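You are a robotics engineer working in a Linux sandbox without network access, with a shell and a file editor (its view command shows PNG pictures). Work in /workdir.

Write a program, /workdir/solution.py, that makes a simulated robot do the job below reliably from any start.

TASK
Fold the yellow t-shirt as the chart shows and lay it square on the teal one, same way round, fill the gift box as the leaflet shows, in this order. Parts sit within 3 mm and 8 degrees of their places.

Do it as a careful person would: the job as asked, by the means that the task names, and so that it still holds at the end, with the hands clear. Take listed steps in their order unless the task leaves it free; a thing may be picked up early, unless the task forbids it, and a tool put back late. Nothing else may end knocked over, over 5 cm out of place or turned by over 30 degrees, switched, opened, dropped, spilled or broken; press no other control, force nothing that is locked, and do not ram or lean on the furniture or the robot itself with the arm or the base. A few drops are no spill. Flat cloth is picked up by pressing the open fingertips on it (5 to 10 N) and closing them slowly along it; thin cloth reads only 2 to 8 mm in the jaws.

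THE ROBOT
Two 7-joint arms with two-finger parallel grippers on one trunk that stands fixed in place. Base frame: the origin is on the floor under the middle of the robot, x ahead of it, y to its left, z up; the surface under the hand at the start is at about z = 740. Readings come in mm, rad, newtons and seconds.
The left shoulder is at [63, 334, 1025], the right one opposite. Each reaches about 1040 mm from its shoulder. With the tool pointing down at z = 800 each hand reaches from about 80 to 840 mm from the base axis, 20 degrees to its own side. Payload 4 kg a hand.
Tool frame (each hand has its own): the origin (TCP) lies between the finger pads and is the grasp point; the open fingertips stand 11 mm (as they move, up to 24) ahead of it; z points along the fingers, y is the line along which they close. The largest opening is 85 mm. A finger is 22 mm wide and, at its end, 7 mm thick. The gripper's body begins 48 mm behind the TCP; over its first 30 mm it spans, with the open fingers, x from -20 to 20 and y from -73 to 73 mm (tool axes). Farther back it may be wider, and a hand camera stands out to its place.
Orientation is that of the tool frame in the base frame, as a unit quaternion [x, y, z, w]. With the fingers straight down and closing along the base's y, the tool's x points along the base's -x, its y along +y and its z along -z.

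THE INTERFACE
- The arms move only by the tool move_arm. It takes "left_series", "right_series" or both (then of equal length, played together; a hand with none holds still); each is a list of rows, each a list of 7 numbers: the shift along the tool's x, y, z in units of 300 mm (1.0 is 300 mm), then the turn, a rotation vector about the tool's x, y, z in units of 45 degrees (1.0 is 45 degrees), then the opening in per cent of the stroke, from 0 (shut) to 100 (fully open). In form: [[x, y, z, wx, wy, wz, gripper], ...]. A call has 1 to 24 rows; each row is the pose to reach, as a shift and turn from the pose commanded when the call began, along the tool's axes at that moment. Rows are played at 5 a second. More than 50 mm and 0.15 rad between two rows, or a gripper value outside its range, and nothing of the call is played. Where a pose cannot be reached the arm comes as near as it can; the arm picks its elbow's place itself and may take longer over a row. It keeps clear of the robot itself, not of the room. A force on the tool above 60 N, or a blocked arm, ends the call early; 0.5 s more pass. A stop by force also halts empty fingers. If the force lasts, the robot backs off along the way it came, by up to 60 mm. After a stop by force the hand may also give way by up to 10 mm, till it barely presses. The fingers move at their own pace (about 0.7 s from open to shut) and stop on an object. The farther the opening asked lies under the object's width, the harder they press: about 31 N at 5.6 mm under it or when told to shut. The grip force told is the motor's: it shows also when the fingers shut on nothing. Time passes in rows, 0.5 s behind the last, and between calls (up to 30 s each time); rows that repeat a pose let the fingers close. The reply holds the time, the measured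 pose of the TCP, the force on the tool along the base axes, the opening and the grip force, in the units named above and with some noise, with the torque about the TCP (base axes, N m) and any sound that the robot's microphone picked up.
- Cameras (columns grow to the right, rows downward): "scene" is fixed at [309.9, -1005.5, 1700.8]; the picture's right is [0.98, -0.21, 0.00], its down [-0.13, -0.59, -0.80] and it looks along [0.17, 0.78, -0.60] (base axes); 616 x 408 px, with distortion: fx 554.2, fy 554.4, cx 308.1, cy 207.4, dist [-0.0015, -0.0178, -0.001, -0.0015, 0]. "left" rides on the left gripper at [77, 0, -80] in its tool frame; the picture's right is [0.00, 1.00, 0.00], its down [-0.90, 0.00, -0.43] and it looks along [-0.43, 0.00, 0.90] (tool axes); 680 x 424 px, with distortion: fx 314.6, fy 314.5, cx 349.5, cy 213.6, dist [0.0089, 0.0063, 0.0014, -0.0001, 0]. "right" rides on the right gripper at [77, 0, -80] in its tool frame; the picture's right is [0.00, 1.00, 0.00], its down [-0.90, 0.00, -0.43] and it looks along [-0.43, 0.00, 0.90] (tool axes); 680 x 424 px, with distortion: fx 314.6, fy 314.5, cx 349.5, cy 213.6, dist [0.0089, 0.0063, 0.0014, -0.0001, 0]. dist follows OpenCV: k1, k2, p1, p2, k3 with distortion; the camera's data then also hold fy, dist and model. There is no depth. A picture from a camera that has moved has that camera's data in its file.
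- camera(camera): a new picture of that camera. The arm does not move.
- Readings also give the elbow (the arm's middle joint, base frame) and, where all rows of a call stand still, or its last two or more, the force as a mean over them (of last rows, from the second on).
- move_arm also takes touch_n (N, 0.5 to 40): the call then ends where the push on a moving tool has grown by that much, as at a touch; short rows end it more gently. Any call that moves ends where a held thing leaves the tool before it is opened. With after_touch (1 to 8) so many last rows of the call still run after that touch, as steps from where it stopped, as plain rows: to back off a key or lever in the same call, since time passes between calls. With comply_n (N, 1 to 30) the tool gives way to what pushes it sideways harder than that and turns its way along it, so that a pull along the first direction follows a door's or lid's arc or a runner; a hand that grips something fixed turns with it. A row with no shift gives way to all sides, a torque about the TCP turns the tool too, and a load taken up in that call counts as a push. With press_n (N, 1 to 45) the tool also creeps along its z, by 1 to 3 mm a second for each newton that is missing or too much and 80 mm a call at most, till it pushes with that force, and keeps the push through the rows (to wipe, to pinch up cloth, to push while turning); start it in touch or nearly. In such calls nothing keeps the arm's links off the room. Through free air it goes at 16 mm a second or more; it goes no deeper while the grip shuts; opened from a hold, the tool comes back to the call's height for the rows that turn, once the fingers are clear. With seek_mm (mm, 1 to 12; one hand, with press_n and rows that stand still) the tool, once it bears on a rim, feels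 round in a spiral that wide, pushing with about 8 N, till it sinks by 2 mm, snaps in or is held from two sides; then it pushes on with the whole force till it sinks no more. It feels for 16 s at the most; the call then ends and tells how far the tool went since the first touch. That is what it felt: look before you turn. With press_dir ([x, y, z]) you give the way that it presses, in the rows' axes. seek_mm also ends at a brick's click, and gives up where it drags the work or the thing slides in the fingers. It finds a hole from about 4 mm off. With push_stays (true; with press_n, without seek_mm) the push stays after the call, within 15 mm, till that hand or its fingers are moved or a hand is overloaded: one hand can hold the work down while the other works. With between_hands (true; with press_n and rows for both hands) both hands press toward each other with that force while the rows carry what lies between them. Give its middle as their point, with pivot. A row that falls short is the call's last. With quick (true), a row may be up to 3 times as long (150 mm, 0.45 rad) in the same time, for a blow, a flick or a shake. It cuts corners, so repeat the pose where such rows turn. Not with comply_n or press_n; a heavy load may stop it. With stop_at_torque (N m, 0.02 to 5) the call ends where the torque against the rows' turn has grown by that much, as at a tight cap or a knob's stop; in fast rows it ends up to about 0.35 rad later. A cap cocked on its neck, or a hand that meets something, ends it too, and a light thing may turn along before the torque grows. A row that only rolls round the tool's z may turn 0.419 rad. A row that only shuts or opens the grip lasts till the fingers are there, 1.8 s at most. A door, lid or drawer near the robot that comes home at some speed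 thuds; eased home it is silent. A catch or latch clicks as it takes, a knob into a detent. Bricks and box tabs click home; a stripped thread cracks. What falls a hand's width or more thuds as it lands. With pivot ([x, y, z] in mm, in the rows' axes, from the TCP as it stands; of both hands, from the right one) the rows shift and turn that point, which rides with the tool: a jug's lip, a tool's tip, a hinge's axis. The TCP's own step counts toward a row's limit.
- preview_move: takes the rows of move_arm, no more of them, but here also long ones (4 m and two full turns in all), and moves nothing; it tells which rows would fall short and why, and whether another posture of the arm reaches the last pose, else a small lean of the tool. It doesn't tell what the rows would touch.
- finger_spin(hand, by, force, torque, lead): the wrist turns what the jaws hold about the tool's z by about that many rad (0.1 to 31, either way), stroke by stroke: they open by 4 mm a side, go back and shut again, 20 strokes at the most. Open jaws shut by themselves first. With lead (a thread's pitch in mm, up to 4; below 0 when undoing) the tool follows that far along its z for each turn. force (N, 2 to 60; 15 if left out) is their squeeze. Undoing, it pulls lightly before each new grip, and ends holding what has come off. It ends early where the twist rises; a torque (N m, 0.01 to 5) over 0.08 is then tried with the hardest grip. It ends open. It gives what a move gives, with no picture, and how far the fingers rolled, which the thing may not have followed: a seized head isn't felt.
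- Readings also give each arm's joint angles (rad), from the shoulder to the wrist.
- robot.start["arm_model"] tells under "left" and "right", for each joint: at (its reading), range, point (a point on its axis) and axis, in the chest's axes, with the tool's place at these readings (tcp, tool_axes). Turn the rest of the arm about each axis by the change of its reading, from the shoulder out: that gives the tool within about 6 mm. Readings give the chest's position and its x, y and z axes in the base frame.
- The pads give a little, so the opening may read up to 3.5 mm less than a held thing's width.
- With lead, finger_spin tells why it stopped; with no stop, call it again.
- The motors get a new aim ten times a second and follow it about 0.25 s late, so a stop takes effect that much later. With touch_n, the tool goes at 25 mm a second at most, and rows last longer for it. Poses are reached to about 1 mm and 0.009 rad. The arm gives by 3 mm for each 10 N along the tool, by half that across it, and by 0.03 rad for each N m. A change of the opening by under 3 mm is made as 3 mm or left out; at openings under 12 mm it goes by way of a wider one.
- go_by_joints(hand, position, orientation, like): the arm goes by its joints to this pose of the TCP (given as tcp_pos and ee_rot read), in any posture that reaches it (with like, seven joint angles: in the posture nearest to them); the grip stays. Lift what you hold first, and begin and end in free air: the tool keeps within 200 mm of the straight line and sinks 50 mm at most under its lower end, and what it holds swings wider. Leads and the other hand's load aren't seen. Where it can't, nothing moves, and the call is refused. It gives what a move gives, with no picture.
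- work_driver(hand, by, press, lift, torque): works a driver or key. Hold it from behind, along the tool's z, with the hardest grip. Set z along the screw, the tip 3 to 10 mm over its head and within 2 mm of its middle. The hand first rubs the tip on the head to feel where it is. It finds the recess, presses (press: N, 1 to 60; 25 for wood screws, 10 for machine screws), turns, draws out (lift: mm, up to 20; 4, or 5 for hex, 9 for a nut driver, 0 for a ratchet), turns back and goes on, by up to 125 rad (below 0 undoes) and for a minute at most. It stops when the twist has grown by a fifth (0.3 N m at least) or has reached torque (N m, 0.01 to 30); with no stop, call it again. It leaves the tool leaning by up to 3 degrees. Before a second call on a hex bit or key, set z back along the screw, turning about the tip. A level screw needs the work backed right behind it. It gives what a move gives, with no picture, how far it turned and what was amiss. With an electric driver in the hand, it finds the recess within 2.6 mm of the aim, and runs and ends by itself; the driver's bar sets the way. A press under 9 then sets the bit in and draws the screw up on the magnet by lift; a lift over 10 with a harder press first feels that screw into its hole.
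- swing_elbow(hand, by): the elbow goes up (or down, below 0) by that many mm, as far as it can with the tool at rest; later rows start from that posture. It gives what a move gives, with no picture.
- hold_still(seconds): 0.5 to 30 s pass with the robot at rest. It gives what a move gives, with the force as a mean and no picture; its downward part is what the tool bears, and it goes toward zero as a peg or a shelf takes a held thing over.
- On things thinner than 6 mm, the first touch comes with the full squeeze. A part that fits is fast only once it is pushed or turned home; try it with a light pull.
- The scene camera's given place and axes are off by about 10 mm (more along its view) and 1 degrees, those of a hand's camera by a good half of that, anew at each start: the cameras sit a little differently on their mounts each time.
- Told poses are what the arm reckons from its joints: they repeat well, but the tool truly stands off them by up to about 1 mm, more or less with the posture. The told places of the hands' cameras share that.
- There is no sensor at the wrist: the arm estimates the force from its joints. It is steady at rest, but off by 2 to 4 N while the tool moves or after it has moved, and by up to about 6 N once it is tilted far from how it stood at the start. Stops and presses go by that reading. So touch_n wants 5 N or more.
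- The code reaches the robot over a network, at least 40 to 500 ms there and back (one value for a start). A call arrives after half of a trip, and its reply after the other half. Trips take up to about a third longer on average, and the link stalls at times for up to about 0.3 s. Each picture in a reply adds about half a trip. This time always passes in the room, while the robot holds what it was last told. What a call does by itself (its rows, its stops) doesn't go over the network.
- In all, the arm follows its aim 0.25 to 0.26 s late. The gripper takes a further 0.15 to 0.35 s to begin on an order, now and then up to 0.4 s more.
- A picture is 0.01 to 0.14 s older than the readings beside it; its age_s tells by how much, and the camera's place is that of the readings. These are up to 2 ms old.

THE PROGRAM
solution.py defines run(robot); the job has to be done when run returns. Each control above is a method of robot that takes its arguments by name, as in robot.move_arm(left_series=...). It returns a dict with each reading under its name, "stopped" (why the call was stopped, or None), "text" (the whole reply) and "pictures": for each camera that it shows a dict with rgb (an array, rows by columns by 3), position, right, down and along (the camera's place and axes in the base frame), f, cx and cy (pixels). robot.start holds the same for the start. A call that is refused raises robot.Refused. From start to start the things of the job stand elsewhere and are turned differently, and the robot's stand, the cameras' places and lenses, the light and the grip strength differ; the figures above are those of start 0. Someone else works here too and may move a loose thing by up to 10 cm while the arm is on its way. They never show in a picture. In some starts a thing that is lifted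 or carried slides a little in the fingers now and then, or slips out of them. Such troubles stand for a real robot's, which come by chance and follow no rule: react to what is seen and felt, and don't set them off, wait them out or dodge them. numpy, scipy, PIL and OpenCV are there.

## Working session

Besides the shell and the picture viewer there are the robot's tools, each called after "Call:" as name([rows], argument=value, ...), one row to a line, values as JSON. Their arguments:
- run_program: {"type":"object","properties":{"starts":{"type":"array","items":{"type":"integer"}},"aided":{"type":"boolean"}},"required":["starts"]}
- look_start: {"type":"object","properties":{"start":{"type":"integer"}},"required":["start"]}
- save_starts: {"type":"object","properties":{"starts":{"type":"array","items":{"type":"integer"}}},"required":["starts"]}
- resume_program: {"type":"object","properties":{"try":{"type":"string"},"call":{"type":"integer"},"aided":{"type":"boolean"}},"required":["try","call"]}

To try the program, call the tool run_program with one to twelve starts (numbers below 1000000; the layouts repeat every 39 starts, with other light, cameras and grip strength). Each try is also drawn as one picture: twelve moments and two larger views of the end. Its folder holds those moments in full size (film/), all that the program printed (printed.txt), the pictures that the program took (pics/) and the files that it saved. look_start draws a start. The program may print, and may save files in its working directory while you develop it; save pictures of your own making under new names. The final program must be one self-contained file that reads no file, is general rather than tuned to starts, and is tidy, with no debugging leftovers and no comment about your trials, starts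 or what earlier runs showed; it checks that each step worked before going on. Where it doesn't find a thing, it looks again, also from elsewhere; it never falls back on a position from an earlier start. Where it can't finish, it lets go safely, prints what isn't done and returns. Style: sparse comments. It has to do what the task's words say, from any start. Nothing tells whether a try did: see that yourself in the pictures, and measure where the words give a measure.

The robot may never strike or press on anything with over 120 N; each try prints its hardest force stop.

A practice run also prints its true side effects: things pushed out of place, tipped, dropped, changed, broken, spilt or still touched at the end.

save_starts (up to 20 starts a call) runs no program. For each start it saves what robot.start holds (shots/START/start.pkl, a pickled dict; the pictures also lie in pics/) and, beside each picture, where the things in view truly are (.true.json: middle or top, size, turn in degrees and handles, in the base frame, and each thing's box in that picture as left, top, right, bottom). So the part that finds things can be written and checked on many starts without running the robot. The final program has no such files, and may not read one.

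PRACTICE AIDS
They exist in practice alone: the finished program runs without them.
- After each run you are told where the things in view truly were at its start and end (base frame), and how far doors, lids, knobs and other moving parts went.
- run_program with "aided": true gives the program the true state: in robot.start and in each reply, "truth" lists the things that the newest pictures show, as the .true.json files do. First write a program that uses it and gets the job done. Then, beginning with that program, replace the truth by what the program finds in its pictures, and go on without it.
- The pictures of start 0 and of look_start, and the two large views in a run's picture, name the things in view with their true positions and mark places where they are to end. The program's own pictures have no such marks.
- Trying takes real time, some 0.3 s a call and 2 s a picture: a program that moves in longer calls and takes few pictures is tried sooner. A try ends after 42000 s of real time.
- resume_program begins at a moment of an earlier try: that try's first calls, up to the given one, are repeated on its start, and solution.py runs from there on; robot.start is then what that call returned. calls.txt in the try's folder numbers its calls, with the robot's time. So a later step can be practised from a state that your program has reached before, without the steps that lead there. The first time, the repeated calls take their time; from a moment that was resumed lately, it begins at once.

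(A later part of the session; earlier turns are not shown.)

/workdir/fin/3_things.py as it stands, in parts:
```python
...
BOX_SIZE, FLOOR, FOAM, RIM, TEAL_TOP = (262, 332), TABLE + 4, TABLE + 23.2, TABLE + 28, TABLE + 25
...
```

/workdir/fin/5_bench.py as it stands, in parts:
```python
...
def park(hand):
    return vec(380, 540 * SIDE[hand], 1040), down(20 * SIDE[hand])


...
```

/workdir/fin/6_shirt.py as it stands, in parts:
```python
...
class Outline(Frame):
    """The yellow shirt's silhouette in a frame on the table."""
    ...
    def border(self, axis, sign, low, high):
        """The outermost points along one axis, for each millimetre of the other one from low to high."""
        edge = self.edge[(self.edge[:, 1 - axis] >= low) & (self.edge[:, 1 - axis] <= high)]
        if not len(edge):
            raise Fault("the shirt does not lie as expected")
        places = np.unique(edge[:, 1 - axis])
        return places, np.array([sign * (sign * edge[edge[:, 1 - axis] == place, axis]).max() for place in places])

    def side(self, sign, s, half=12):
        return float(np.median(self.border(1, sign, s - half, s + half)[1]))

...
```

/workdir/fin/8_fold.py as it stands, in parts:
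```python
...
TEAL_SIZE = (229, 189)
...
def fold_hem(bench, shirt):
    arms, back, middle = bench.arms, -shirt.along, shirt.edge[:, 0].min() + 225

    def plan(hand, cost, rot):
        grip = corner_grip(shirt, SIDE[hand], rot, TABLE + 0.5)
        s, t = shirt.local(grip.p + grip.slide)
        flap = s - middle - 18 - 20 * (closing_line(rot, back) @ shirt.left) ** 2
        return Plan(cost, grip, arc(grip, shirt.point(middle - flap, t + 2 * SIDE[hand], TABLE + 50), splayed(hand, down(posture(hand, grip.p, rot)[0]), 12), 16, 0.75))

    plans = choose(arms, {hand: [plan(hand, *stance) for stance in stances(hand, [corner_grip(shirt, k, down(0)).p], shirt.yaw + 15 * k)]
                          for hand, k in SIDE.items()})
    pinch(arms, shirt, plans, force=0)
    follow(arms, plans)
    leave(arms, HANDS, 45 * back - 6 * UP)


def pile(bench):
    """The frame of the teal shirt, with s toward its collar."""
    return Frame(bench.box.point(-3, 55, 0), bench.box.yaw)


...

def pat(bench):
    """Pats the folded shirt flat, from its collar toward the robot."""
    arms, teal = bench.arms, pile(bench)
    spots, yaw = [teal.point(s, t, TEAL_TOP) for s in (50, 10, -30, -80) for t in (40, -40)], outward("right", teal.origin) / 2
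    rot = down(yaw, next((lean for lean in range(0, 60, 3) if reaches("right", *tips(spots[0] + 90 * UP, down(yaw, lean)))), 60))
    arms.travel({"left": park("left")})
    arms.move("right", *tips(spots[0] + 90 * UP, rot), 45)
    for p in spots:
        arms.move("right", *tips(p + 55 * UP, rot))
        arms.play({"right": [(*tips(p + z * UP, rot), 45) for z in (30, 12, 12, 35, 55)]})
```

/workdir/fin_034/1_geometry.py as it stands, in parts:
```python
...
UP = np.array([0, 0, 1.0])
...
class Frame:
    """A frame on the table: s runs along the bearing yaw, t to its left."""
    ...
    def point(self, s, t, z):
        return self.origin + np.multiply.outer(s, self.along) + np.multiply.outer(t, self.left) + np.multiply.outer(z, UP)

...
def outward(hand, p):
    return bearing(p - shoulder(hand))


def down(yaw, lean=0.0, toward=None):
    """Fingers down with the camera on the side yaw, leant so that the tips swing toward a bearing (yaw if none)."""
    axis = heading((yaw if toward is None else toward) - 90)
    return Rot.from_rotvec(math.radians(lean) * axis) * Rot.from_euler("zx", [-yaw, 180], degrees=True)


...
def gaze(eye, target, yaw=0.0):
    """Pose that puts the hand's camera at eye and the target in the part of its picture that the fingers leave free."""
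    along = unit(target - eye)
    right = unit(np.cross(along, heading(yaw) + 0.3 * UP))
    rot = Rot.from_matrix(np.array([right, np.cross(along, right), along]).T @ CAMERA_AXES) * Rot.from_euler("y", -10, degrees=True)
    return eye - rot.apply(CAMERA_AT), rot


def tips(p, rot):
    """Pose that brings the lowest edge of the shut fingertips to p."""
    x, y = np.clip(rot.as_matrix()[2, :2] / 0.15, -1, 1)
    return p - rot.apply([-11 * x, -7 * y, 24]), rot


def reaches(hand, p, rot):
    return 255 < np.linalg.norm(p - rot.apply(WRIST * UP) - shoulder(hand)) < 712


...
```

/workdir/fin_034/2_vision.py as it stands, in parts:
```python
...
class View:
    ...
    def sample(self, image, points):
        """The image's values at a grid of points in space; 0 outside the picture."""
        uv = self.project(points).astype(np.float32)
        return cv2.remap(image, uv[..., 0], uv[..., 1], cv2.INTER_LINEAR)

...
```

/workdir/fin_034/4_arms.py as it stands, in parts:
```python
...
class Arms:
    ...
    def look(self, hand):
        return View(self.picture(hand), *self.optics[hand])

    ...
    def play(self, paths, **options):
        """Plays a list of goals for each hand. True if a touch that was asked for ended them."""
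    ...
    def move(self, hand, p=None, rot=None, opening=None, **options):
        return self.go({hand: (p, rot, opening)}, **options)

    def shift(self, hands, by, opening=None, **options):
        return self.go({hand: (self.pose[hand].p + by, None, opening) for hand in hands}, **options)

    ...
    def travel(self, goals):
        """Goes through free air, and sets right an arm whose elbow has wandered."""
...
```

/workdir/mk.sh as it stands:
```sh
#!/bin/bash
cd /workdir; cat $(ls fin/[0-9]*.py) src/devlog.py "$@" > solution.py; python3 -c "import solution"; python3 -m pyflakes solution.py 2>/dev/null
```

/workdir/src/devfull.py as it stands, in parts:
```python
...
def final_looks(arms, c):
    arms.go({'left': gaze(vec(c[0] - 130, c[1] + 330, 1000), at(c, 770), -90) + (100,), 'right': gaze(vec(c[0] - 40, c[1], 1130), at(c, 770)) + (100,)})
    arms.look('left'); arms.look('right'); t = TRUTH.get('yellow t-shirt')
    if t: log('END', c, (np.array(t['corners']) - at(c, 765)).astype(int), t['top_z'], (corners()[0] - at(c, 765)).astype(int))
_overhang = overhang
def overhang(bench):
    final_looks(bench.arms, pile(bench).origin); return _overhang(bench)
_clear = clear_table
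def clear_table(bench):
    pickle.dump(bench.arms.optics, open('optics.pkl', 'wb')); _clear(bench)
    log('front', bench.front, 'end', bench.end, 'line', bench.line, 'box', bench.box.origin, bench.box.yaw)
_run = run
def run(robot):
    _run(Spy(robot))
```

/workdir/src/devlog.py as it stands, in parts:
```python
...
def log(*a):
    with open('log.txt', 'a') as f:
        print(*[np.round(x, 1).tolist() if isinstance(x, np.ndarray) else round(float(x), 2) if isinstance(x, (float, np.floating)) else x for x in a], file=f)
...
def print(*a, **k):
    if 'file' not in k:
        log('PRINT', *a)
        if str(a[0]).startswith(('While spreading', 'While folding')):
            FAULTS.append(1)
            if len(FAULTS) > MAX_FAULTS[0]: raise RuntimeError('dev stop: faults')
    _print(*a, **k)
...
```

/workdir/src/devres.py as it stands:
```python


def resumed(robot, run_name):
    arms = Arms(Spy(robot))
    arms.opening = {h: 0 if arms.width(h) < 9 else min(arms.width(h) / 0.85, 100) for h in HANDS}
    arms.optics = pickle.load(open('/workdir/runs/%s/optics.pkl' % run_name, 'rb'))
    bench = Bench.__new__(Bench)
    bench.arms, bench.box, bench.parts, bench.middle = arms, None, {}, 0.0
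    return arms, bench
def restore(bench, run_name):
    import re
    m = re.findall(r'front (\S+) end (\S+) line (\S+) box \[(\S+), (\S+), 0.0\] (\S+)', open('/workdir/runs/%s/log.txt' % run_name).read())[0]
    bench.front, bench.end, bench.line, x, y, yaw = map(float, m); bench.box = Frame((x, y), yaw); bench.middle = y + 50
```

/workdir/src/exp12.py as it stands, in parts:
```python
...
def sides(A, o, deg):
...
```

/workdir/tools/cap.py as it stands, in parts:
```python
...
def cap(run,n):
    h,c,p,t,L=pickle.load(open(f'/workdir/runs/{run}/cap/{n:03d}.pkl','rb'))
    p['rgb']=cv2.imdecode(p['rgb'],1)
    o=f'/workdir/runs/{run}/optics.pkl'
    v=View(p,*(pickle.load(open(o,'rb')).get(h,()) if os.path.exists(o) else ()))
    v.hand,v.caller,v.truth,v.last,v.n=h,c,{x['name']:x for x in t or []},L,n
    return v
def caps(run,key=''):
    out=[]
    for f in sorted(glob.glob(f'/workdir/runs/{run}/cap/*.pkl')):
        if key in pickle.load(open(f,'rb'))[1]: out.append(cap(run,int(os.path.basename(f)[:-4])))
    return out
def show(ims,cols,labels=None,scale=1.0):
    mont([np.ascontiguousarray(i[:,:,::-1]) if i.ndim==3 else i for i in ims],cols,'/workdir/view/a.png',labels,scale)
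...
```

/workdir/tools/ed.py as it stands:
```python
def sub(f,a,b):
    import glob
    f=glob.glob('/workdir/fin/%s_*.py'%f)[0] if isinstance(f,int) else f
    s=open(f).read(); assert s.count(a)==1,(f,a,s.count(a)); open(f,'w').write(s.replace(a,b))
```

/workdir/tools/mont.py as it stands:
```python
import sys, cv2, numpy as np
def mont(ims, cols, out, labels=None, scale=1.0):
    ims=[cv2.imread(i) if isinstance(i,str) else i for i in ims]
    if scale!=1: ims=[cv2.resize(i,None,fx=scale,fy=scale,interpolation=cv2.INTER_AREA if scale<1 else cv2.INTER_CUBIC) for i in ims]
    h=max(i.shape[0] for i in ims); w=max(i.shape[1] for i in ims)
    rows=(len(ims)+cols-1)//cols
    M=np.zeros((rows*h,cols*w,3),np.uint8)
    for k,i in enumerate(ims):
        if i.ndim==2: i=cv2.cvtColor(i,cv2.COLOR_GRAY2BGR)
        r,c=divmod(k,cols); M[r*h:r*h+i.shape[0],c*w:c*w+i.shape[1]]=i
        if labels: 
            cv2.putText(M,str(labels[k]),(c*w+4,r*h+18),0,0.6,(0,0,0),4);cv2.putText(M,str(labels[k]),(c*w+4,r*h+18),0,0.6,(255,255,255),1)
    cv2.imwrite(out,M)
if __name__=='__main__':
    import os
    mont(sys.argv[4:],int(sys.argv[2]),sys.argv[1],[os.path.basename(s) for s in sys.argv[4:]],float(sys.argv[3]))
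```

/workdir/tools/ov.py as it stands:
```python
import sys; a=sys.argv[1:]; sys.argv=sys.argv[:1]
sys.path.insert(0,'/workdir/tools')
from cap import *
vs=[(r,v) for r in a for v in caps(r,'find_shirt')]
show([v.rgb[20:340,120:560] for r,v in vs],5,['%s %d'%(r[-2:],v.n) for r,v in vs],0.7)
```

View /workdir/view/a.png

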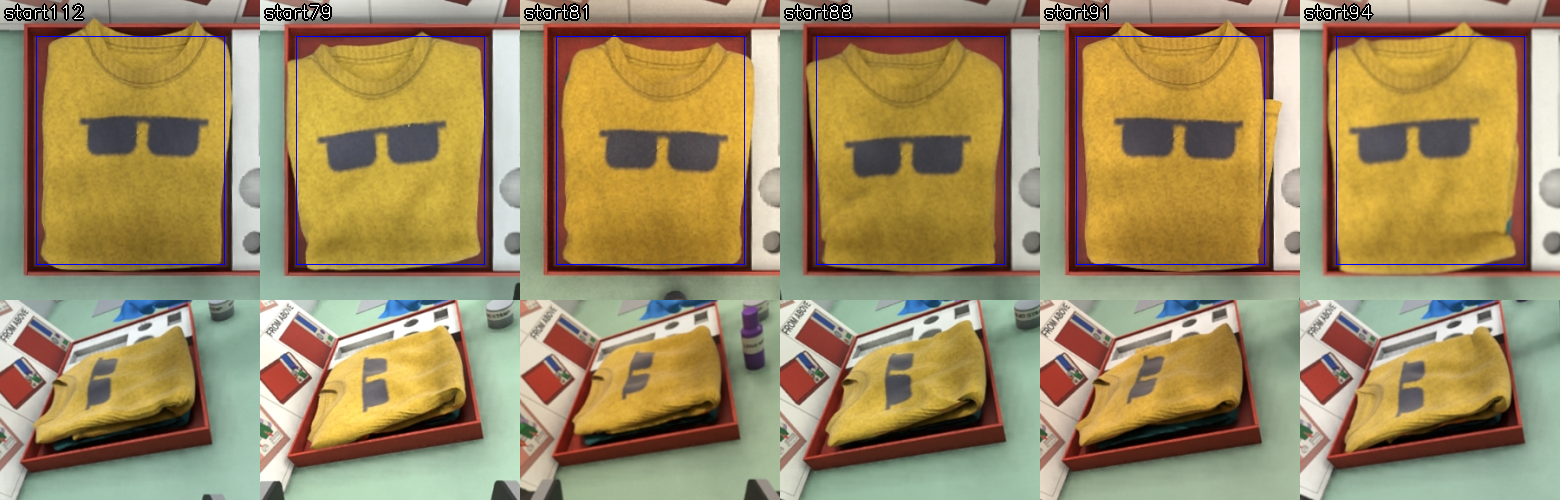

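```bash
cd /workdir && rm -f view/a.png; cat tools/steps.py; python3 tools/steps.py 042; grep -h "STEP" runs/042_start81/log.txt; for s in 79 81 88 91 94 112; do echo $s $(grep -c "hang_up" runs/042_start$s/log.txt) $(grep -c "STEP lay_by_hem" runs/042_start$s/log.txt) $(tail -2 runs/042_start$s/log.txt | head -1 | cut -c1-30); done
```

```text
exec(open('/workdir/tools/cap.py').read().split("import os\nif __name__")[0])
import re
rows=[]
for run in sorted(glob.glob('/workdir/runs/%s_*'%sys.argv[1])):
    L=open(run+'/log.txt').read(); run=os.path.basename(run)
    st=re.findall(r'STEP (fold_side|fold_hem|turn_over) call (\d+)\n.*?area \d+ \[(\S+), (\S+), 0.0\] (\S+).*?(\S+) \S+\n',L)
    row=[]
    for name,n,x,y,yaw,top in [st[0],[s for s in st if s[0]=='fold_hem'][0],st[-1]] if len(st)>3 else []:
        v=cap(run,int(n)); f=Frame((float(x),float(y)),float(yaw)); w=260 if name=='fold_side' else 125
        S,T=np.mgrid[240:-240:-1.5,w:-w:-1.5]; im=v.sample(v.rgb,f.point(S,T,750)).copy()
        cv2.putText(im,run.split('start')[1]+' '+top,(2,12),0,0.45,(0,0,0),1); row.append(im)
    if row: rows.append(np.hstack(row))
show(rows,2)
STEP lay_by_hem call 118
STEP lay_by_hem call 168
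STEP fold_side call 192
STEP fold_side call 211
STEP fold_hem call 230
STEP turn_over call 244
79 1 1 370 t649 r2447 go_b home:578<t
81 3 2 395 t827 r3998 move lower:731<
88 1 1 382 t657 r2401 move travel:586
91 1 1 316 t550 r2180 move travel:586
94 1 1 294 t614 r2501 go_b home:578<t
112 1 1 363 t629 r2153 move travel:586
```

View /workdir/view/a.png

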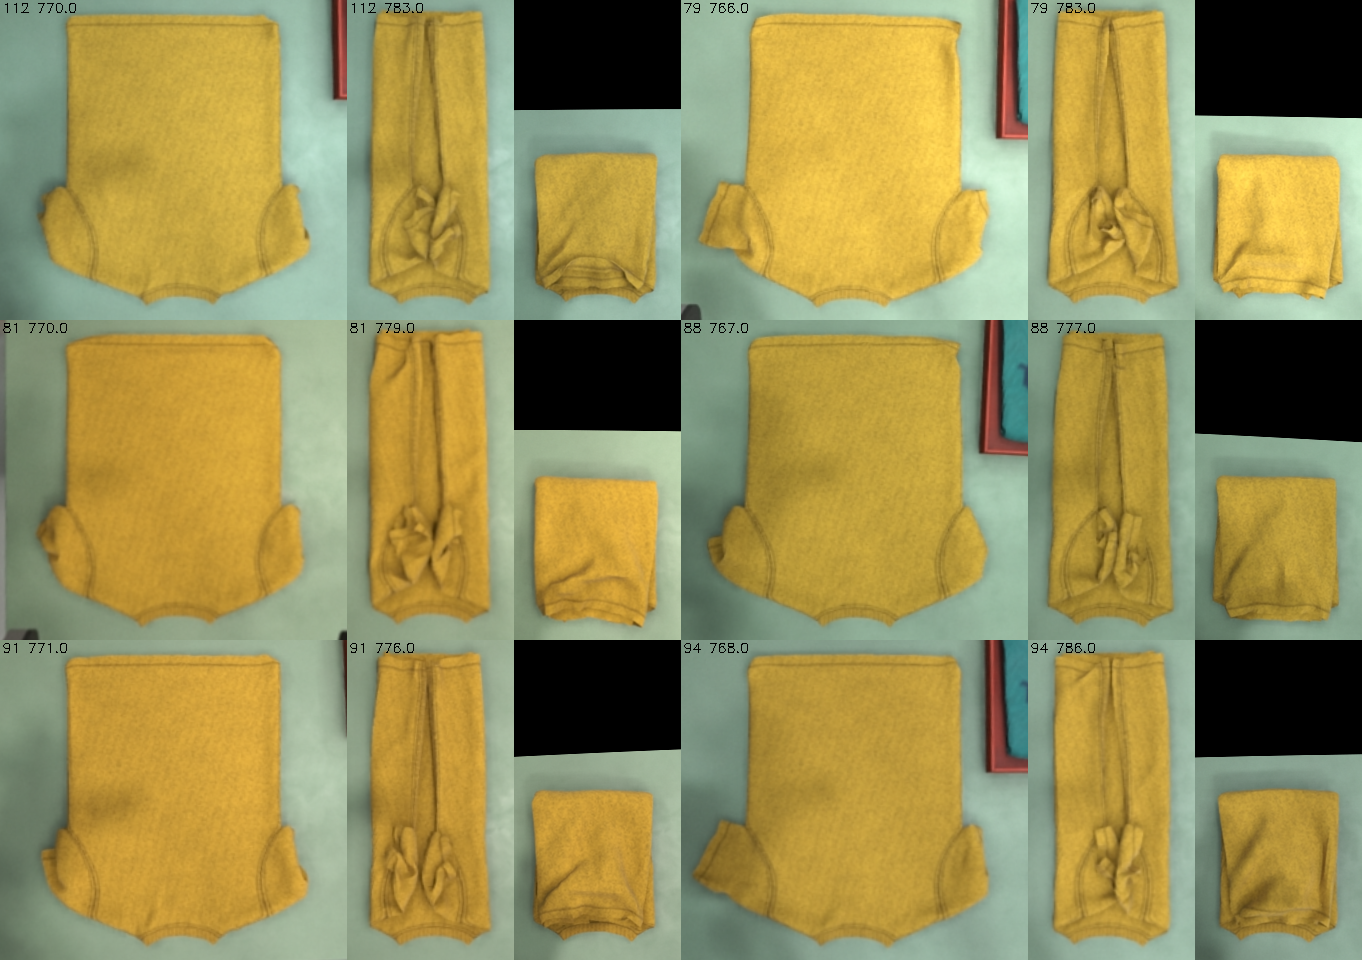

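```bash
cd /workdir && rm -f view/a.png; grep -h -A1 "STEP turn_over" runs/042_*/log.txt | grep sides | cut -c1-400; grep -h "   hang" runs/042_*/log.txt;  python3 tools/ov.py 042_start81; sed -n '/STEP turn_over/,/overhang/p' runs/042_start91/log.txt | cut -c1-220
```

```text
   sides [[92, -86], [90, -85], [93, -86]] ends -212.0 9.0 area 37040 [550.6, 228.5, 0.0] -0.8 [[362, 256, 744], [375, 232, 748], [433, 194, 761], [454, 270, 756], [349, 230, 742]] 780.0 0.26
   sides [[97, -94], [93, -90], [90, -90]] ends -206.0 6.0 area 37486 [501.0, 248.4, 0.0] 1.26 [[304, 269, 745], [312, 242, 744], [405, 188, 754], [395, 245, 765], [304, 253, 742]] 781.0 0.26
   sides [[91, -86], [94, -85], [93, -88]] ends -218.0 0.0 area 37353 [531.5, 242.7, 0.0] -0.01 [[325, 270, 743], [320, 225, 742], [441, 210, 764], [454, 280, 756], [332, 241, 742]] 785.0 0.25
   sides [[97, -88], [94, -85], [90, -85]] ends -210.0 3.0 area 37457 [539.0, 271.5, 0.0] 2.73 [[337, 274, 744], [339, 254, 744], [428, 239, 763], [449, 277, 773], [342, 269, 742]] 779.0 0.27
   sides [[95, -84], [92, -81], [96, -80]] ends -209.0 13.0 area 36900 [555.8, 252.6, 0.0] -2.61 [[373, 285, 744], [380, 265, 744], [457, 241, 765], [480, 317, 767], [357, 264, 742]] 785.0 0.26
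   sides [[87, -86], [85, -85], [87, -88]] ends -210.0 15.0 area 36816 [499.1, 284.6, 0.0] -0.46 [[325, 282, 748], [325, 262, 747], [388, 262, 753], [393, 305, 761], [299, 293, 742]] 783.0 0.26
   hang [[883, -89, 803], [881, -154, 810], [894, -170, 840], [886, -96, 873], [911, -132, 774]] 1000.0 0.08
   hang [[791, -22, 790], [790, -112, 785], [788, -129, 842], [793, -75, 839], [816, -62, 769]] 991.0 0.09
   hang [[841, -144, 787], [836, -241, 778], [841, -221, 881], [849, -135, 897], [864, -182, 779]] 997.0 0.09
   hang [[851, 2, 785], [852, -59, 785], [843, -61, 861], [828, -24, 877], [871, -18, 777]] 994.0 0.08
   hang [[886, -98, 803], [876, -164, 806], [875, -144, 840], [885, -69, 883], [919, -129, 774]] 1001.0 0.09
   hang [[790, 14, 806], [794, -62, 810], [806, -54, 857], [795, 4, 845], [819, -12, 774]] 1007.0 0.08
STEP turn_over call 159
   sides [[95, -84], [92, -81], [96, -80]] ends -209.0 13.0 area 36900 [555.8, 252.6, 0.0] -2.61 [[373, 285, 744], [380, 265, 744], [457, 241, 765], [480, 317, 767], [357, 264, 742]] 785.0 0.26
160 preview every row is in reach
    choose ('left', 0, 87, 14) ('right', 0, 87, 14)
161 t283 r1623 move pinch:1135<turn_over:1372 | l [558.7, 331.0, 819.4] F[0, -1, -2] w39.6 g0 e1334 | r [550.7, 191.7, 819.6] F[1, 0, -1] w39.2 g0 e1217
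162 t283 r1624 came <genexpr>:1136<pinch:1136 left
    change 0.01
163 t283 r1624 came <genexpr>:1136<pinch:1136 right
    change 0.04
164 t285 r1640 move nip:1122<pinch:1138 | l [559.1, 330.7, 774.6] F[0, 0, -1] w39.6 g0 e1311 | r [550.5, 191.3, 774.9] F[2, -1, -1] w39.2 g0 e1197
165 t292 r1712 move nip:1124<pinch:1138 | l [544.3, 332.1, 774.9] F[0, 0, 1] w6.1 g22 e1319 | r [535.5, 192.4, 775.9] F[1, 1, 2] w6.8 g19 e1208
166 t292 r1723 move nip:1128<pinch:1138 | l [543.7, 331.5, 780.1] F[0, 0, -2] w6.1 g22 e1321 | r [535.4, 192.4, 780.0] F[2, 0, -1] w6.8 g18 e1210
167 t294 r1748 move carry:1161<carry:1630 | l [493.8, 334.1, 910.2] F[0, -1, -2] w6.1 g22 e1396 | r [486.3, 194.7, 909.9] F[1, 0, -1] w6.8 g18 e1289
168 t296 r1768 move carry:1161<carry:1630 | l [453.0, 335.4, 1096.3] F[1, -2, -2] w6.1 g21 e1435 | r [445.7, 196.3, 1095.1] F[1, 1, -2] w6.8 g18 e1327
169 t300 r1802 move carry:1161<carry:1630 | l [744.6, -55.1, 1080.3] F[-1, -1, -3] w5.8 g21 e1294 | r [741.7, -193.9, 1079.7] F[1, 1, -2] w6.5 g17 e1359
170 t303 r1830 move carry:1161<carry:1630 | l [877.6, -56.8, 1001.0] F[1, 0, -3] w5.8 g20 e1226 | r [875.7, -195.3, 1000.2] F[0, 1, -2] w6.5 g17 e1297
171 t303 r1832 came carry:1632<bring:1381 scene
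   hang [[886, -98, 803], [876, -164, 806], [875, -144, 840], [885, -69, 883], [919, -129, 774]] 1001.0 0.09
172 t305 r1854 move carry:1161<carry:1630 | l [779.9, -56.7, 913.1] F[0, 0, -2] w5.0 g20 e1214 | r [778.9, -196.2, 912.9] F[2, 0, 1] w6.5 g17 e1283
173 t307 r1881 move carry:1161<carry:1630 | l [682.2, -56.8, 821.1] F[1, -1, -2] w5.0 g19 e1189 | r [681.2, -196.0, 821.0] F[1, 0, -1] w6.5 g17 e1249
174 t308 r1895 move leave:1167<turn_over:1389 | l [682.2, -57.0, 821.1] F[0, 0, -2] w34.6 g0 e1189 | r [681.2, -196.0, 821.0] F[0, 0, -1] w34.6 g0 e1249
175 t309 r1905 move leave:1168<turn_over:1389 | l [637.6, -56.3, 826.7] F[0, -1, -1] w33.8 g0 e1240 | r [636.3, -196.5, 826.8] F[0, 0, -1] w34.6 g0 e1284
176 t310 r1910 move rise:571<leave:1169 | l [637.6, -56.6, 897.0] F[-1, 0, -2] w33.8 g0 e1262 | r [635.8, -195.9, 897.2] F[0, 0, -2] w34.6 g0 e1311
177 t314 r1912 move travel:586<pat:1397 | l [379.7, 541.1, 1039.7] F[0, -1, -1] w33.8 g0 e1437
178 t317 r1914 move pat:1398<pack_shirt:1508 | r [816.5, -85.3, 881.5] F[2, 0, -1] w38.5 g0 e1216
179 t318 r1914 move pat:1400<pack_shirt:1508 | r [817.4, -85.5, 848.4] F[1, 1, 0] w38.5 g0 e1207
180 t320 r1922 move pat:1401<pack_shirt:1508 | r [816.3, -85.8, 846.0] F[1, 0, -2] w38.5 g0 e1207
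181 t322 r1923 move pat:1400<pack_shirt:1508 | r [817.0, -165.2, 846.9] F[1, 0, -1] w38.5 g0 e1234
182 t323 r1930 move pat:1401<pack_shirt:1508 | r [816.5, -165.8, 845.7] F[2, 0, -1] w38.5 g0 e1234
183 t324 r1931 move pat:1400<pack_shirt:1508 | r [776.3, -86.1, 845.9] F[1, 0, -1] w38.5 g0 e1250
184 t326 r1942 move pat:1401<pack_shirt:1508 | r [776.2, -85.1, 845.5] F[1, 0, -1] w38.5 g0 e1250
185 t327 r1943 move pat:1400<pack_shirt:1508 | r [775.2, -164.7, 845.2] F[1, 1, -1] w38.5 g0 e1272
186 t329 r1952 move pat:1401<pack_shirt:1508 | r [775.9, -165.3, 845.7] F[2, 0, -2] w38.5 g0 e1272
187 t330 r1953 move pat:1400<pack_shirt:1508 | r [736.2, -86.2, 845.8] F[1, 0, -2] w38.5 g0 e1282
188 t332 r1964 move pat:1401<pack_shirt:1508 | r [735.8, -86.5, 845.5] F[2, 1, -2] w38.5 g0 e1282
189 t333 r1964 move pat:1400<pack_shirt:1508 | r [736.5, -165.5, 846.8] F[2, 1, 0] w38.5 g0 e1301
190 t335 r1974 move pat:1401<pack_shirt:1508 | r [736.5, -166.7, 845.9] F[1, -1, -2] w38.5 g0 e1300
191 t336 r1975 move pat:1400<pack_shirt:1508 | r [685.9, -86.8, 846.6] F[1, 0, 0] w38.5 g0 e1314
192 t338 r1983 move pat:1401<pack_shirt:1508 | r [686.7, -87.1, 845.9] F[1, 1, -1] w38.5 g0 e1313
193 t339 r1984 move pat:1400<pack_shirt:1508 | r [686.1, -166.4, 846.2] F[2, 1, -2] w38.5 g0 e1330
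194 t340 r1991 move pat:1401<pack_shirt:1508 | r [686.2, -166.4, 846.1] F[2, 0, -1] w38.5 g0 e1329
195 t345 r1994 move final_looks:1634<overhang:1639 | l [677.3, 159.0, 906.8] F[2, 0, -7] w85.3 g0 e1219 | r [683.8, -126.8, 1026.6] F[2, 2, -1] w85.3 g0 e1371
```

View /workdir/view/a.png

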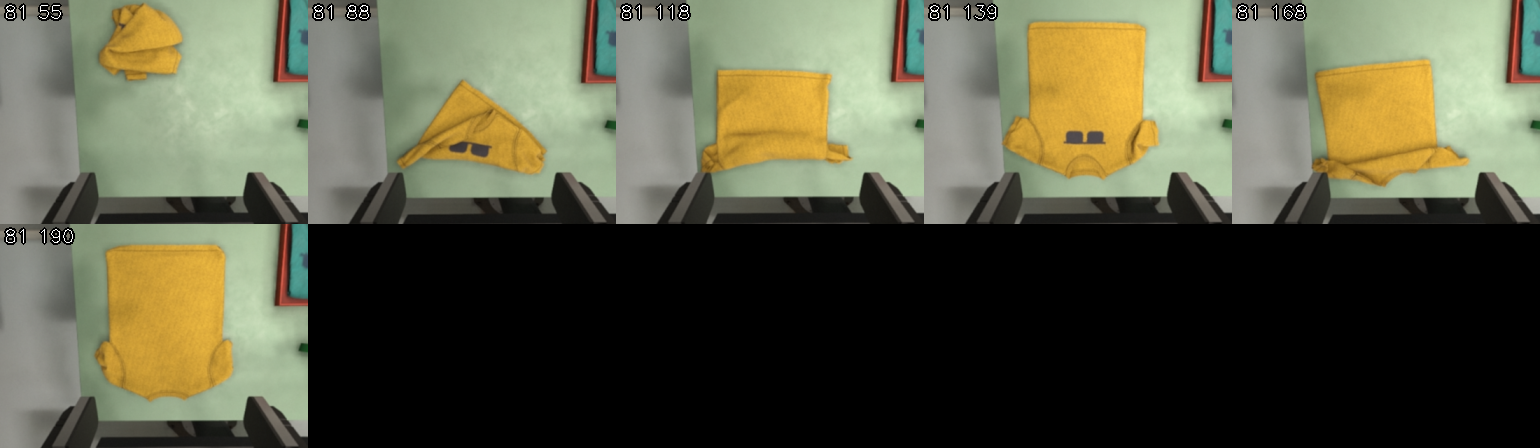

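```bash
cd /workdir && python3 - <<'EOF'
exec(open('/workdir/tools/cap.py').read().split("import os\nif __name__")[0])
for i,run in enumerate(sorted(glob.glob('/workdir/runs/042_*'))+sorted(glob.glob('/workdir/runs/034_*'))):
    run=os.path.basename(run)
    vs=caps(run,'final_looks'); 
    if not vs: continue
    top=[v for v in vs if v.hand=='right'][-1]
    if i==0:
        print(top.truth['yellow t-shirt']); print(top.truth.get('folded teal t-shirt'))
    t=top.truth['yellow t-shirt']
    print(run,{k:t[k] for k in t if k not in('name','own_corners','corners','box','neck')})
import json
T=json.load(open(sorted(glob.glob('/workdir/shots/0/**/*scene*.true.json',recursive=True))[0]))
T=T if isinstance(T,list) else T.get('things',T)
print([t for t in T if 'teal' in t['name']])
EOF
```

```text
{'name': 'yellow t-shirt', 'centre': [756.0, -130.0, 777.0], 'corners': [[877.0, -41.0, 772.0], [659.0, -42.0, 788.0], [657.0, -213.0, 785.0], [877.0, -227.0, 762.0]], 'top_z': 797.0, 'own_corners': [[824.0, -89.0, 770.0], [823.0, -159.0, 771.0], [807.0, -171.0, 774.0], [779.0, -101.0, 773.0]], 'lies_open': 0.3, 'neck': [889.0, -140.0, 763.0]}
{'name': 'folded teal t-shirt', 'centre': [767.0, -125.0, 754.0], 'size': [189.0, 229.0, 21.0], 'yaw': -90.0, 'tilt': 0, 'foot_top_z': [744.0, 765.0]}
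042_start112 {'centre': [756.0, -130.0, 777.0], 'top_z': 797.0, 'lies_open': 0.3}
042_start79 {'centre': [657.0, -71.0, 776.0], 'top_z': 798.0, 'lies_open': 0.3}
042_start81 {'centre': [705.0, -180.0, 778.0], 'top_z': 797.0, 'lies_open': 0.28}
042_start88 {'centre': [702.0, -24.0, 777.0], 'top_z': 797.0, 'lies_open': 0.28}
042_start91 {'centre': [757.0, -127.0, 777.0], 'top_z': 796.0, 'lies_open': 0.3}
042_start94 {'centre': [655.0, -20.0, 777.0], 'top_z': 798.0, 'lies_open': 0.3}
034_start44 {'centre': [762.0, -219.0, 780.0], 'top_z': 803.0, 'lies_open': 0.3}
034_start54 {'centre': [646.0, 28.0, 783.0], 'top_z': 810.0, 'lies_open': 0.26}
034_start61 {'centre': [704.0, -74.0, 780.0], 'top_z': 803.0, 'lies_open': 0.31}
034_start63 {'centre': [760.0, -126.0, 780.0], 'top_z': 801.0, 'lies_open': 0.29}
034_start67 {'centre': [752.0, -124.0, 781.0], 'top_z': 804.0, 'lies_open': 0.27}
034_start68 {'centre': [539.0, 32.0, 781.0], 'top_z': 811.0, 'lies_open': 0.32}
[{'name': 'folded teal t-shirt', 'centre': [717.0, -75.0, 754.0], 'size': [189.0, 229.0, 21.0], 'yaw': -90.0, 'tilt': 0, 'foot_top_z': [744.0, 765.0], 'box': [347, 252, 446, 315]}]
```

```bash
cd /workdir && cat > /tmp/e.py <<'EOF'
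exec(open('/workdir/tools/ed.py').read())
sub(8, "shirt.edge[:, 0].min() + 225", "shirt.edge[:, 0].min() + 222")
sub(8, '''def pat(bench):
    """Pats the folded shirt flat, from its collar toward the robot."""
    arms, teal = bench.arms, pile(bench)
    spots, yaw = [teal.point(s, t, TEAL_TOP) for s in (50, 10, -30, -80) for t in (40, -40)], outward("right", teal.origin) / 2
    rot = down(yaw, next((lean for lean in range(0, 60, 3) if reaches("right", *tips(spots[0] + 90 * UP, down(yaw, lean)))), 60))
    arms.travel({"left": park("left")})
    arms.move("right", *tips(spots[0] + 90 * UP, rot), 45)
    for p in spots:
        arms.move("right", *tips(p + 55 * UP, rot))
        arms.play({"right": [(*tips(p + z * UP, rot), 45) for z in (30, 12, 12, 35, 55)]})
''', '''def reach_over(arms, p, yaw, opening):
    """Brings the right fingertips over p, as upright as they reach. Returns the orientation."""
    rot = down(yaw, next((lean for lean in range(0, 60, 3) if reaches("right", *tips(p + 90 * UP, down(yaw, lean)))), 60))
    arms.move("right", *tips(p + 90 * UP, rot), opening)
    return rot


def pat(bench):
    """Pats the folded shirt flat, from its collar toward the robot."""
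    arms, teal = bench.arms, pile(bench)
    spots = [teal.point(s, t, TEAL_TOP) for s in (50, 10, -30, -80) for t in (40, -40)]
    arms.travel({"left": park("left")})
    rot = reach_over(arms, spots[0], outward("right", teal.origin) / 2, 45)
    for p in spots:
        arms.move("right", *tips(p + 55 * UP, rot))
        arms.play({"right": [(*tips(p + z * UP, rot), 45) for z in (30, 12, 12, 35, 55)]})


def packed(bench):
    """The folded shirt's outline in the frame of the teal one."""
    teal = pile(bench)
    bench.arms.travel({"right": (*gaze(teal.point(-60, 0, 1130), teal.point(0, 0, TEAL_TOP)), 100)})
    return Outline(bench.arms.look("right"), teal.origin, teal.yaw, TEAL_TOP + 15)


def tuck(arms, shirt, k):
    """Pushes in a layer that sticks out between the corners of one side. False if there is none."""
    corners = np.array([shirt.edge[np.argmax(shirt.edge @ (end, k))] for end in (-1, 1)])
    s, t = shirt.border(1, k, *corners[:, 0])
    out = k * (t - np.interp(s, *corners.T))
    if out.max() < 15:
        return False
    worst = shirt.point(s[out.argmax()], t[out.argmax()] + 17 * k, RIM + 2 if k > 0 else FOAM + 2)
    rot = reach_over(arms, worst, shirt.yaw, 0)
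    for p in (worst, worst - 30 * shirt.along):
        arms.move("right", *tips(p + 40 * UP, rot))
        arms.move("right", *tips(p, rot), step=20)
        arms.shift(["right"], -k * (out.max() + 8) * shirt.left, step=8, wait=1)
        arms.shift(["right"], 8 * k * shirt.left + 40 * UP)
    return True


def overhang(bench):
    """Tidies the folded shirt's sides. Returns by how much its edges or size then miss those of the teal one."""
    shirt = packed(bench)
    if any([tuck(bench.arms, shirt, k) for k in (1, -1)]):
        shirt = packed(bench)
    edges = np.array([shirt.edge.max(0), -shirt.edge.min(0)]) - np.divide(TEAL_SIZE, 2)
    return float(max(np.abs(edges).max(), np.abs(edges.sum(0)).max()))
''')
sub(9, '''def overhang(bench):
    """By how much the folded shirt's edges or size miss those of the teal one, at the worst."""
    arms, teal = bench.arms, pile(bench)
    arms.travel({"left": park("left"), "right": (*gaze(teal.point(-60, 0, 1130), teal.point(0, 0, TEAL_TOP)), 100)})
    shirt = Outline(arms.look("right"), teal.origin, teal.yaw, TEAL_TOP + 20)
    edges = np.array([shirt.edge.max(0), -shirt.edge.min(0)]) - np.divide(TEAL_SIZE, 2)
    return float(max(np.abs(edges).max(), np.abs(edges.sum(0)).max()))


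''', '')
EOF
python3 /tmp/e.py
cat > src/d43.py <<'EOF'
MAX_TIME[0] = 6000
def run(robot):
    arms, bench = resumed(robot, '042_start91'); restore(bench, '042_start91')
    log('over', _overhang(bench))
    final_looks(arms, pile(bench).origin)
EOF
./mk.sh src/devfull.py src/devres.py src/d43.py
python3 - <<'EOF'
exec(open('/workdir/tools/cap.py').read().split("import os\nif __name__")[0])
for i,run in enumerate(sorted(glob.glob('/workdir/runs/04[012]_*'))+sorted(glob.glob('/workdir/runs/03[034]_*'))):
    run=os.path.basename(run)
    vs=caps(run,'final_looks'); 
    if not vs: continue
    top=[v for v in vs if v.hand=='right'][-1]
    try:
        c=np.array(top.truth['folded teal t-shirt']['centre'] if 'folded teal t-shirt' in top.truth else np.array(top.truth['gift box']['centre'])+(-3,55,0))
        shirt=Outline(top,c,0,780); r=[]
    except Exception as e: print(run,e); continue
    for k in (1,-1):
        corners = np.array([shirt.edge[np.argmax(shirt.edge @ (end, k))] for end in (-1, 1)])
        s, t = shirt.border(1, k, *corners[:, 0])
        out = k * (t - np.interp(s, *corners.T)); r.append((corners.ravel().tolist(),round(out.max()),int(s[out.argmax()])))
    print(run,r)
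EOF
```

```text
040_start54 [([-102.0, 83.0, 103.0, 73.0], 19, 44), ([-106.0, -83.0, 93.0, -90.0], 7, 20)]
041_start54 [([-110.0, 76.0, 103.0, 75.0], 20, 39), ([-108.0, -82.0, 95.0, -90.0], 8, 23)]
042_start112 [([-110.0, 84.0, 108.0, 77.0], 8, 43), ([-112.0, -88.0, 102.0, -97.0], 7, 15)]
042_start79 [([-115.0, 83.0, 88.0, 100.0], 9, 17), ([-103.0, -86.0, 99.0, -88.0], 6, 26)]
042_start81 [([-107.0, 85.0, 97.0, 72.0], 12, 46), ([-110.0, -86.0, 91.0, -99.0], 7, 29)]
042_start88 [([-111.0, 86.0, 86.0, 100.0], 4, 38), ([-112.0, -82.0, 82.0, -87.0], 5, 29)]
042_start91 [([-109.0, 80.0, 104.0, 83.0], 5, 24), ([-112.0, -86.0, 108.0, -82.0], 27, 47)]
042_start94 [([-118.0, 90.0, 98.0, 97.0], 7, 15), ([-104.0, -82.0, 105.0, -80.0], 5, 48)]
030_start0 [([-130.0, 84.0, 74.0, 95.0], 7, 27), ([-128.0, -82.0, 73.0, -83.0], 4, -1)]
030_start12 [([-108.0, 80.0, 107.0, 86.0], 11, 52), ([-104.0, -84.0, 94.0, -100.0], 7, 19)]
033_start29 [([-111.0, 79.0, 88.0, 95.0], 10, 35), ([-107.0, -76.0, 103.0, -72.0], 12, 23)]
033_start41 [([-103.0, 88.0, 95.0, 73.0], 25, 46), ([-105.0, -80.0, 95.0, -72.0], 9, 32)]
033_start46 [([-111.0, 85.0, 89.0, 88.0], 5, 44), ([-106.0, -79.0, 96.0, -75.0], 8, 43)]
033_start48 [([-98.0, 85.0, 117.0, 68.0], 10, 56), ([-102.0, -81.0, 93.0, -99.0], 8, 16)]
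033_start62 [([-107.0, 74.0, 88.0, 60.0], 16, 22), ([-109.0, -83.0, 71.0, -90.0], 6, 22)]
033_start74 [([-105.0, 86.0, 89.0, 94.0], 5, 47), ([-104.0, -79.0, 92.0, -67.0], 9, 33)]
034_start44 [([-105.0, 90.0, 94.0, 105.0], 5, 81), ([-98.0, -88.0, 98.0, -88.0], 6, 15)]
034_start54 [([-115.0, 83.0, 92.0, 76.0], 16, 13), ([-115.0, -78.0, 76.0, -81.0], 8, 13)]
034_start61 [([-108.0, 92.0, 99.0, 98.0], 4, 25), ([-113.0, -88.0, 104.0, -80.0], 17, 19)]
034_start63 [([-104.0, 87.0, 104.0, 83.0], 10, 55), ([-108.0, -81.0, 101.0, -97.0], 10, 13)]
034_start67 [([-107.0, 87.0, 103.0, 72.0], 10, 37), ([-109.0, -79.0, 90.0, -89.0], 6, 33)]
034_start68 [([-150.0, 26.0, 45.0, 115.0], 29, -5), ([-85.0, -115.0, 48.0, -91.0], 30, -52)]
```

```bash
cd /workdir && cat > /tmp/e.py <<'EOF'
exec(open('/workdir/tools/ed.py').read())
sub(8, '''    out = k * (t - np.interp(s, *corners.T))
    if out.max() < 15:''', '''    out = k * t - np.maximum(k * np.interp(s, *corners.T) + 8, TEAL_SIZE[1] / 2 - 2)
    if out.max() < 10:''')
sub(8, "(out.max() + 8)", "(out.max() + 14)")
EOF
python3 /tmp/e.py; ./mk.sh src/devfull.py src/devres.py src/d43.py; sed -n 190,197p runs/042_start91/calls.txt | cut -c1-150
```

```text
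190 334.8 s move_arm
191 336.1 s move_arm
192 337.8 s move_arm
193 338.8 s move_arm
194 340.4 s move_arm
195 344.8 s move_arm
196 344.9 s camera
197 345.2 s camera
```

Call:
resume_program(try="042_start91", call=194, aided=true)

```text
start 91: the program ran to its end; ended at 364 s after 16 calls; force stops 0; side effects: none; picture: runs/043_start91/film.png
truly, at the start (base frame, mm): yellow t-shirt middle [808.0, 262.0, 761.0], its own corners (two of the hem, then the upper outer ends) [[772.0, 258.0, 750.0], [798.0, 265.0, 741.0], [831.0, 211.0, 741.0], [731.0, 322.0, 741.0]], the middle of its top edge [844.0, 310.0, 743.0], 23% lying open; small glasses case middle [509.0, -186.0, 759.0], turned 12.0 degrees; strap tin middle [453.0, 62.0, 757.0], turned -31.0 degrees; lens mist bottle middle [522.0, -293.0, 783.0], turned 173.0 degrees; sun stick middle [498.0, -342.0, 771.0], turned -150.0 degrees; wipes box middle [643.0, 62.0, 770.0], turned 138.0 degrees; gift box middle [770.0, -180.0, 754.0], turned -90.0 degrees; folded teal t-shirt middle [767.0, -125.0, 754.0], turned -90.0 degrees; blue cloth middle [716.0, -442.0, 762.0], its own corners [[729.0, -495.0, 740.0], [828.0, -447.0, 740.0], [771.0, -496.0, 771.0], [680.0, -375.0, 740.0]], 20% lying open
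truly, at the end (base frame, mm): yellow t-shirt middle [757.0, -127.0, 777.0], its own corners (two of the hem, then the upper outer ends) [[825.0, -101.0, 767.0], [825.0, -193.0, 770.0], [818.0, -154.0, 768.0], [776.0, -69.0, 776.0]], the middle of its top edge [887.0, -130.0, 765.0], 30% lying open; small glasses case middle [509.0, -186.0, 759.0], turned 12.0 degrees; strap tin middle [496.0, -445.0, 757.0], turned -91.0 degrees; lens mist bottle middle [522.0, -293.0, 783.0], turned 173.0 degrees; sun stick middle [498.0, -342.0, 771.0], turned -150.0 degrees; wipes box middle [424.0, -80.0, 770.0], turned 83.0 degrees; folded teal t-shirt middle [767.0, -125.0, 754.0], turned -90.0 degrees; gift box middle [770.0, -180.0, 754.0], turned -90.0 degrees; gift box leaflet middle [1001.0, -170.0, 873.0], turned -90.0 degrees; blue cloth middle [716.0, -442.0, 762.0], its own corners [[729.0, -495.0, 740.0], [828.0, -447.0, 740.0], [771.0, -496.0, 771.0], [680.0, -375.0, 740.0]], 20% lying open
```

```bash
cd /workdir && rm -f view/a.png; cut -c1-200 runs/043_start91/log.txt; python3 - <<'EOF'
exec(open('/workdir/tools/cap.py').read().split("import os\nif __name__")[0])
ims=[]
for v in caps('043_start91','packed')+caps('043_start91','final_looks'):
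    f=Frame((767,-125),0); S,T=np.mgrid[150:-150:-0.6,130:-140:-0.6]
    ims.append(v.sample(v.rgb,f.point(S,T,775)) if v.hand=='right' else cv2.resize(v.rgb[40:340,220:490],(450,500)))
show(ims,4)
EOF
```

```text
1 t342 r1662 move travel:586<packed:1413 | r [669.4, -126.8, 1025.2] F[2, 2, -2] w85.3 g0 e1385
2 t342 r1662 came packed:1414<overhang:1436 right
3 t346 r1665 move reach_over:1395<tuck:1425 | r [814.7, -251.0, 882.7] F[1, -1, -1] w0.0 g23 e1230
4 t347 r1666 move tuck:1427<overhang:1437 | r [814.0, -251.3, 831.5] F[1, 1, 0] w0.0 g22 e1215
5 t348 r1669 move tuck:1428<overhang:1437 | r [814.1, -251.3, 791.8] F[0, 0, 1] w0.0 g23 e1199
6 t350 r1680 move tuck:1429<overhang:1437 | r [814.4, -221.6, 791.6] F[1, 0, 0] w0.0 g23 e1193
7 t350 r1687 move tuck:1430<overhang:1437 | r [813.7, -229.1, 830.5] F[2, 0, -3] w0.0 g23 e1211
8 t352 r1688 move tuck:1427<overhang:1437 | r [784.3, -251.1, 832.4] F[2, 0, -1] w0.0 g23 e1248
9 t353 r1689 move tuck:1428<overhang:1437 | r [784.4, -251.1, 791.5] F[1, 0, 0] w0.0 g22 e1230
10 t354 r1698 move tuck:1429<overhang:1437 | r [784.0, -221.5, 791.8] F[2, 0, 0] w0.0 g23 e1227
11 t356 r1706 move tuck:1430<overhang:1437 | r [784.1, -229.5, 830.7] F[1, 1, -1] w0.0 g23 e1245
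12 t358 r1707 move travel:586<packed:1413 | r [669.4, -126.7, 1025.4] F[1, 1, -1] w85.3 g0 e1385
13 t358 r1708 came packed:1414<overhang:1438 right
    overhang 18.0
over 18.0
14 t363 r1710 move final_looks:1664<run:1694 | l [674.7, 158.0, 906.4] F[1, 0, -7] w85.3 g0 e1219 | r [683.5, -126.4, 1027.3] F[2, 0, -1] w85.3 g0 e1370
15 t363 r1711 came final_looks:1665<run:1694 left
16 t363 r1711 came final_looks:1665<run:1694 right
END [764.8, -126.6, 0.0] [[118, -83, 2], [108, 93, 4], [-104, 83, 15], [-106, -83, 22]] 797.0 [[60, 25, 2], [60, -66, 5], [53, -27, 3], [11, 57, 11], [122, -3, 0]]
```

View /workdir/view/a.png

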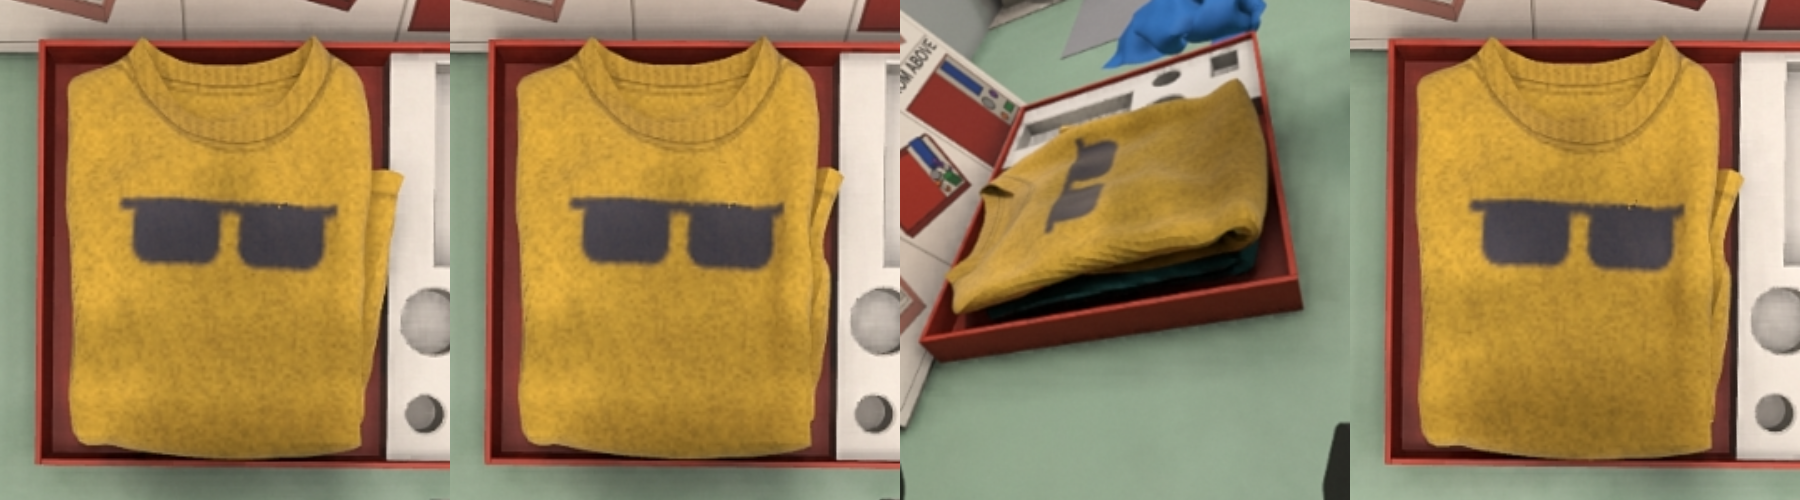

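```bash
cd /workdir && cat > /tmp/e.py <<'EOF'
exec(open('/workdir/tools/ed.py').read())
sub(8, '''    worst = shirt.point(s[out.argmax()], t[out.argmax()] + 17 * k, RIM + 2 if k > 0 else FOAM + 2)
    rot = reach_over(arms, worst, shirt.yaw, 0)
    for p in (worst, worst - 30 * shirt.along):
''', '''    stretch = s[out > out.max() / 2]
    spots = shirt.point(np.arange(stretch.max() - 5, stretch.min() - 6, -24), t[out.argmax()] + 17 * k, (RIM if k > 0 else FOAM) + 2)
    rot = reach_over(arms, spots[0], shirt.yaw, 0)
    for p in spots:
''')
sub(8, "(out.max() + 14)", "(out.max() + 17)")
EOF
python3 /tmp/e.py; ./mk.sh src/devfull.py src/devres.py src/d43.py; cat > tools/tk.py <<'EOF'
exec(open('/workdir/tools/cap.py').read().split("import os\nif __name__")[0])
ims=[]
for v in caps(sys.argv[1],'packed')+caps(sys.argv[1],'final_looks'):
    f=Frame((767,-125),0); S,T=np.mgrid[150:-150:-0.6,130:-140:-0.6]
    ims.append(v.sample(v.rgb,f.point(S,T,775)) if v.hand=='right' else cv2.resize(v.rgb[40:340,220:490],(450,500)))
show(ims[:3],3)
EOF
```

```text
(no output)
```

Call:
resume_program(try="042_start91", call=194, aided=true)

```text
start 91: the program ran to its end; ended at 368 s after 20 calls; force stops 0; side effects: none; picture: runs/044_start91/film.png
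truly, at the start (base frame, mm): yellow t-shirt middle [808.0, 262.0, 761.0], its own corners (two of the hem, then the upper outer ends) [[772.0, 258.0, 750.0], [798.0, 265.0, 741.0], [831.0, 211.0, 741.0], [731.0, 322.0, 741.0]], the middle of its top edge [844.0, 310.0, 743.0], 23% lying open; small glasses case middle [509.0, -186.0, 759.0], turned 12.0 degrees; strap tin middle [453.0, 62.0, 757.0], turned -31.0 degrees; lens mist bottle middle [522.0, -293.0, 783.0], turned 173.0 degrees; sun stick middle [498.0, -342.0, 771.0], turned -150.0 degrees; wipes box middle [643.0, 62.0, 770.0], turned 138.0 degrees; gift box middle [770.0, -180.0, 754.0], turned -90.0 degrees; folded teal t-shirt middle [767.0, -125.0, 754.0], turned -90.0 degrees; blue cloth middle [716.0, -442.0, 762.0], its own corners [[729.0, -495.0, 740.0], [828.0, -447.0, 740.0], [771.0, -496.0, 771.0], [680.0, -375.0, 740.0]], 20% lying open
truly, at the end (base frame, mm): yellow t-shirt middle [757.0, -126.0, 777.0], its own corners (two of the hem, then the upper outer ends) [[825.0, -101.0, 767.0], [825.0, -193.0, 770.0], [818.0, -154.0, 769.0], [776.0, -69.0, 776.0]], the middle of its top edge [887.0, -130.0, 765.0], 30% lying open; small glasses case middle [509.0, -186.0, 759.0], turned 12.0 degrees; strap tin middle [496.0, -445.0, 757.0], turned -91.0 degrees; lens mist bottle middle [522.0, -293.0, 783.0], turned 173.0 degrees; sun stick middle [498.0, -342.0, 771.0], turned -150.0 degrees; wipes box middle [424.0, -80.0, 770.0], turned 83.0 degrees; folded teal t-shirt middle [767.0, -125.0, 754.0], turned -90.0 degrees; gift box middle [770.0, -180.0, 754.0], turned -90.0 degrees; gift box leaflet middle [1001.0, -170.0, 873.0], turned -90.0 degrees; blue cloth middle [716.0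, -442.0, 762.0], its own corners [[729.0, -495.0, 740.0], [828.0, -447.0, 740.0], [771.0, -496.0, 771.0], [680.0, -375.0, 740.0]], 20% lying open
```

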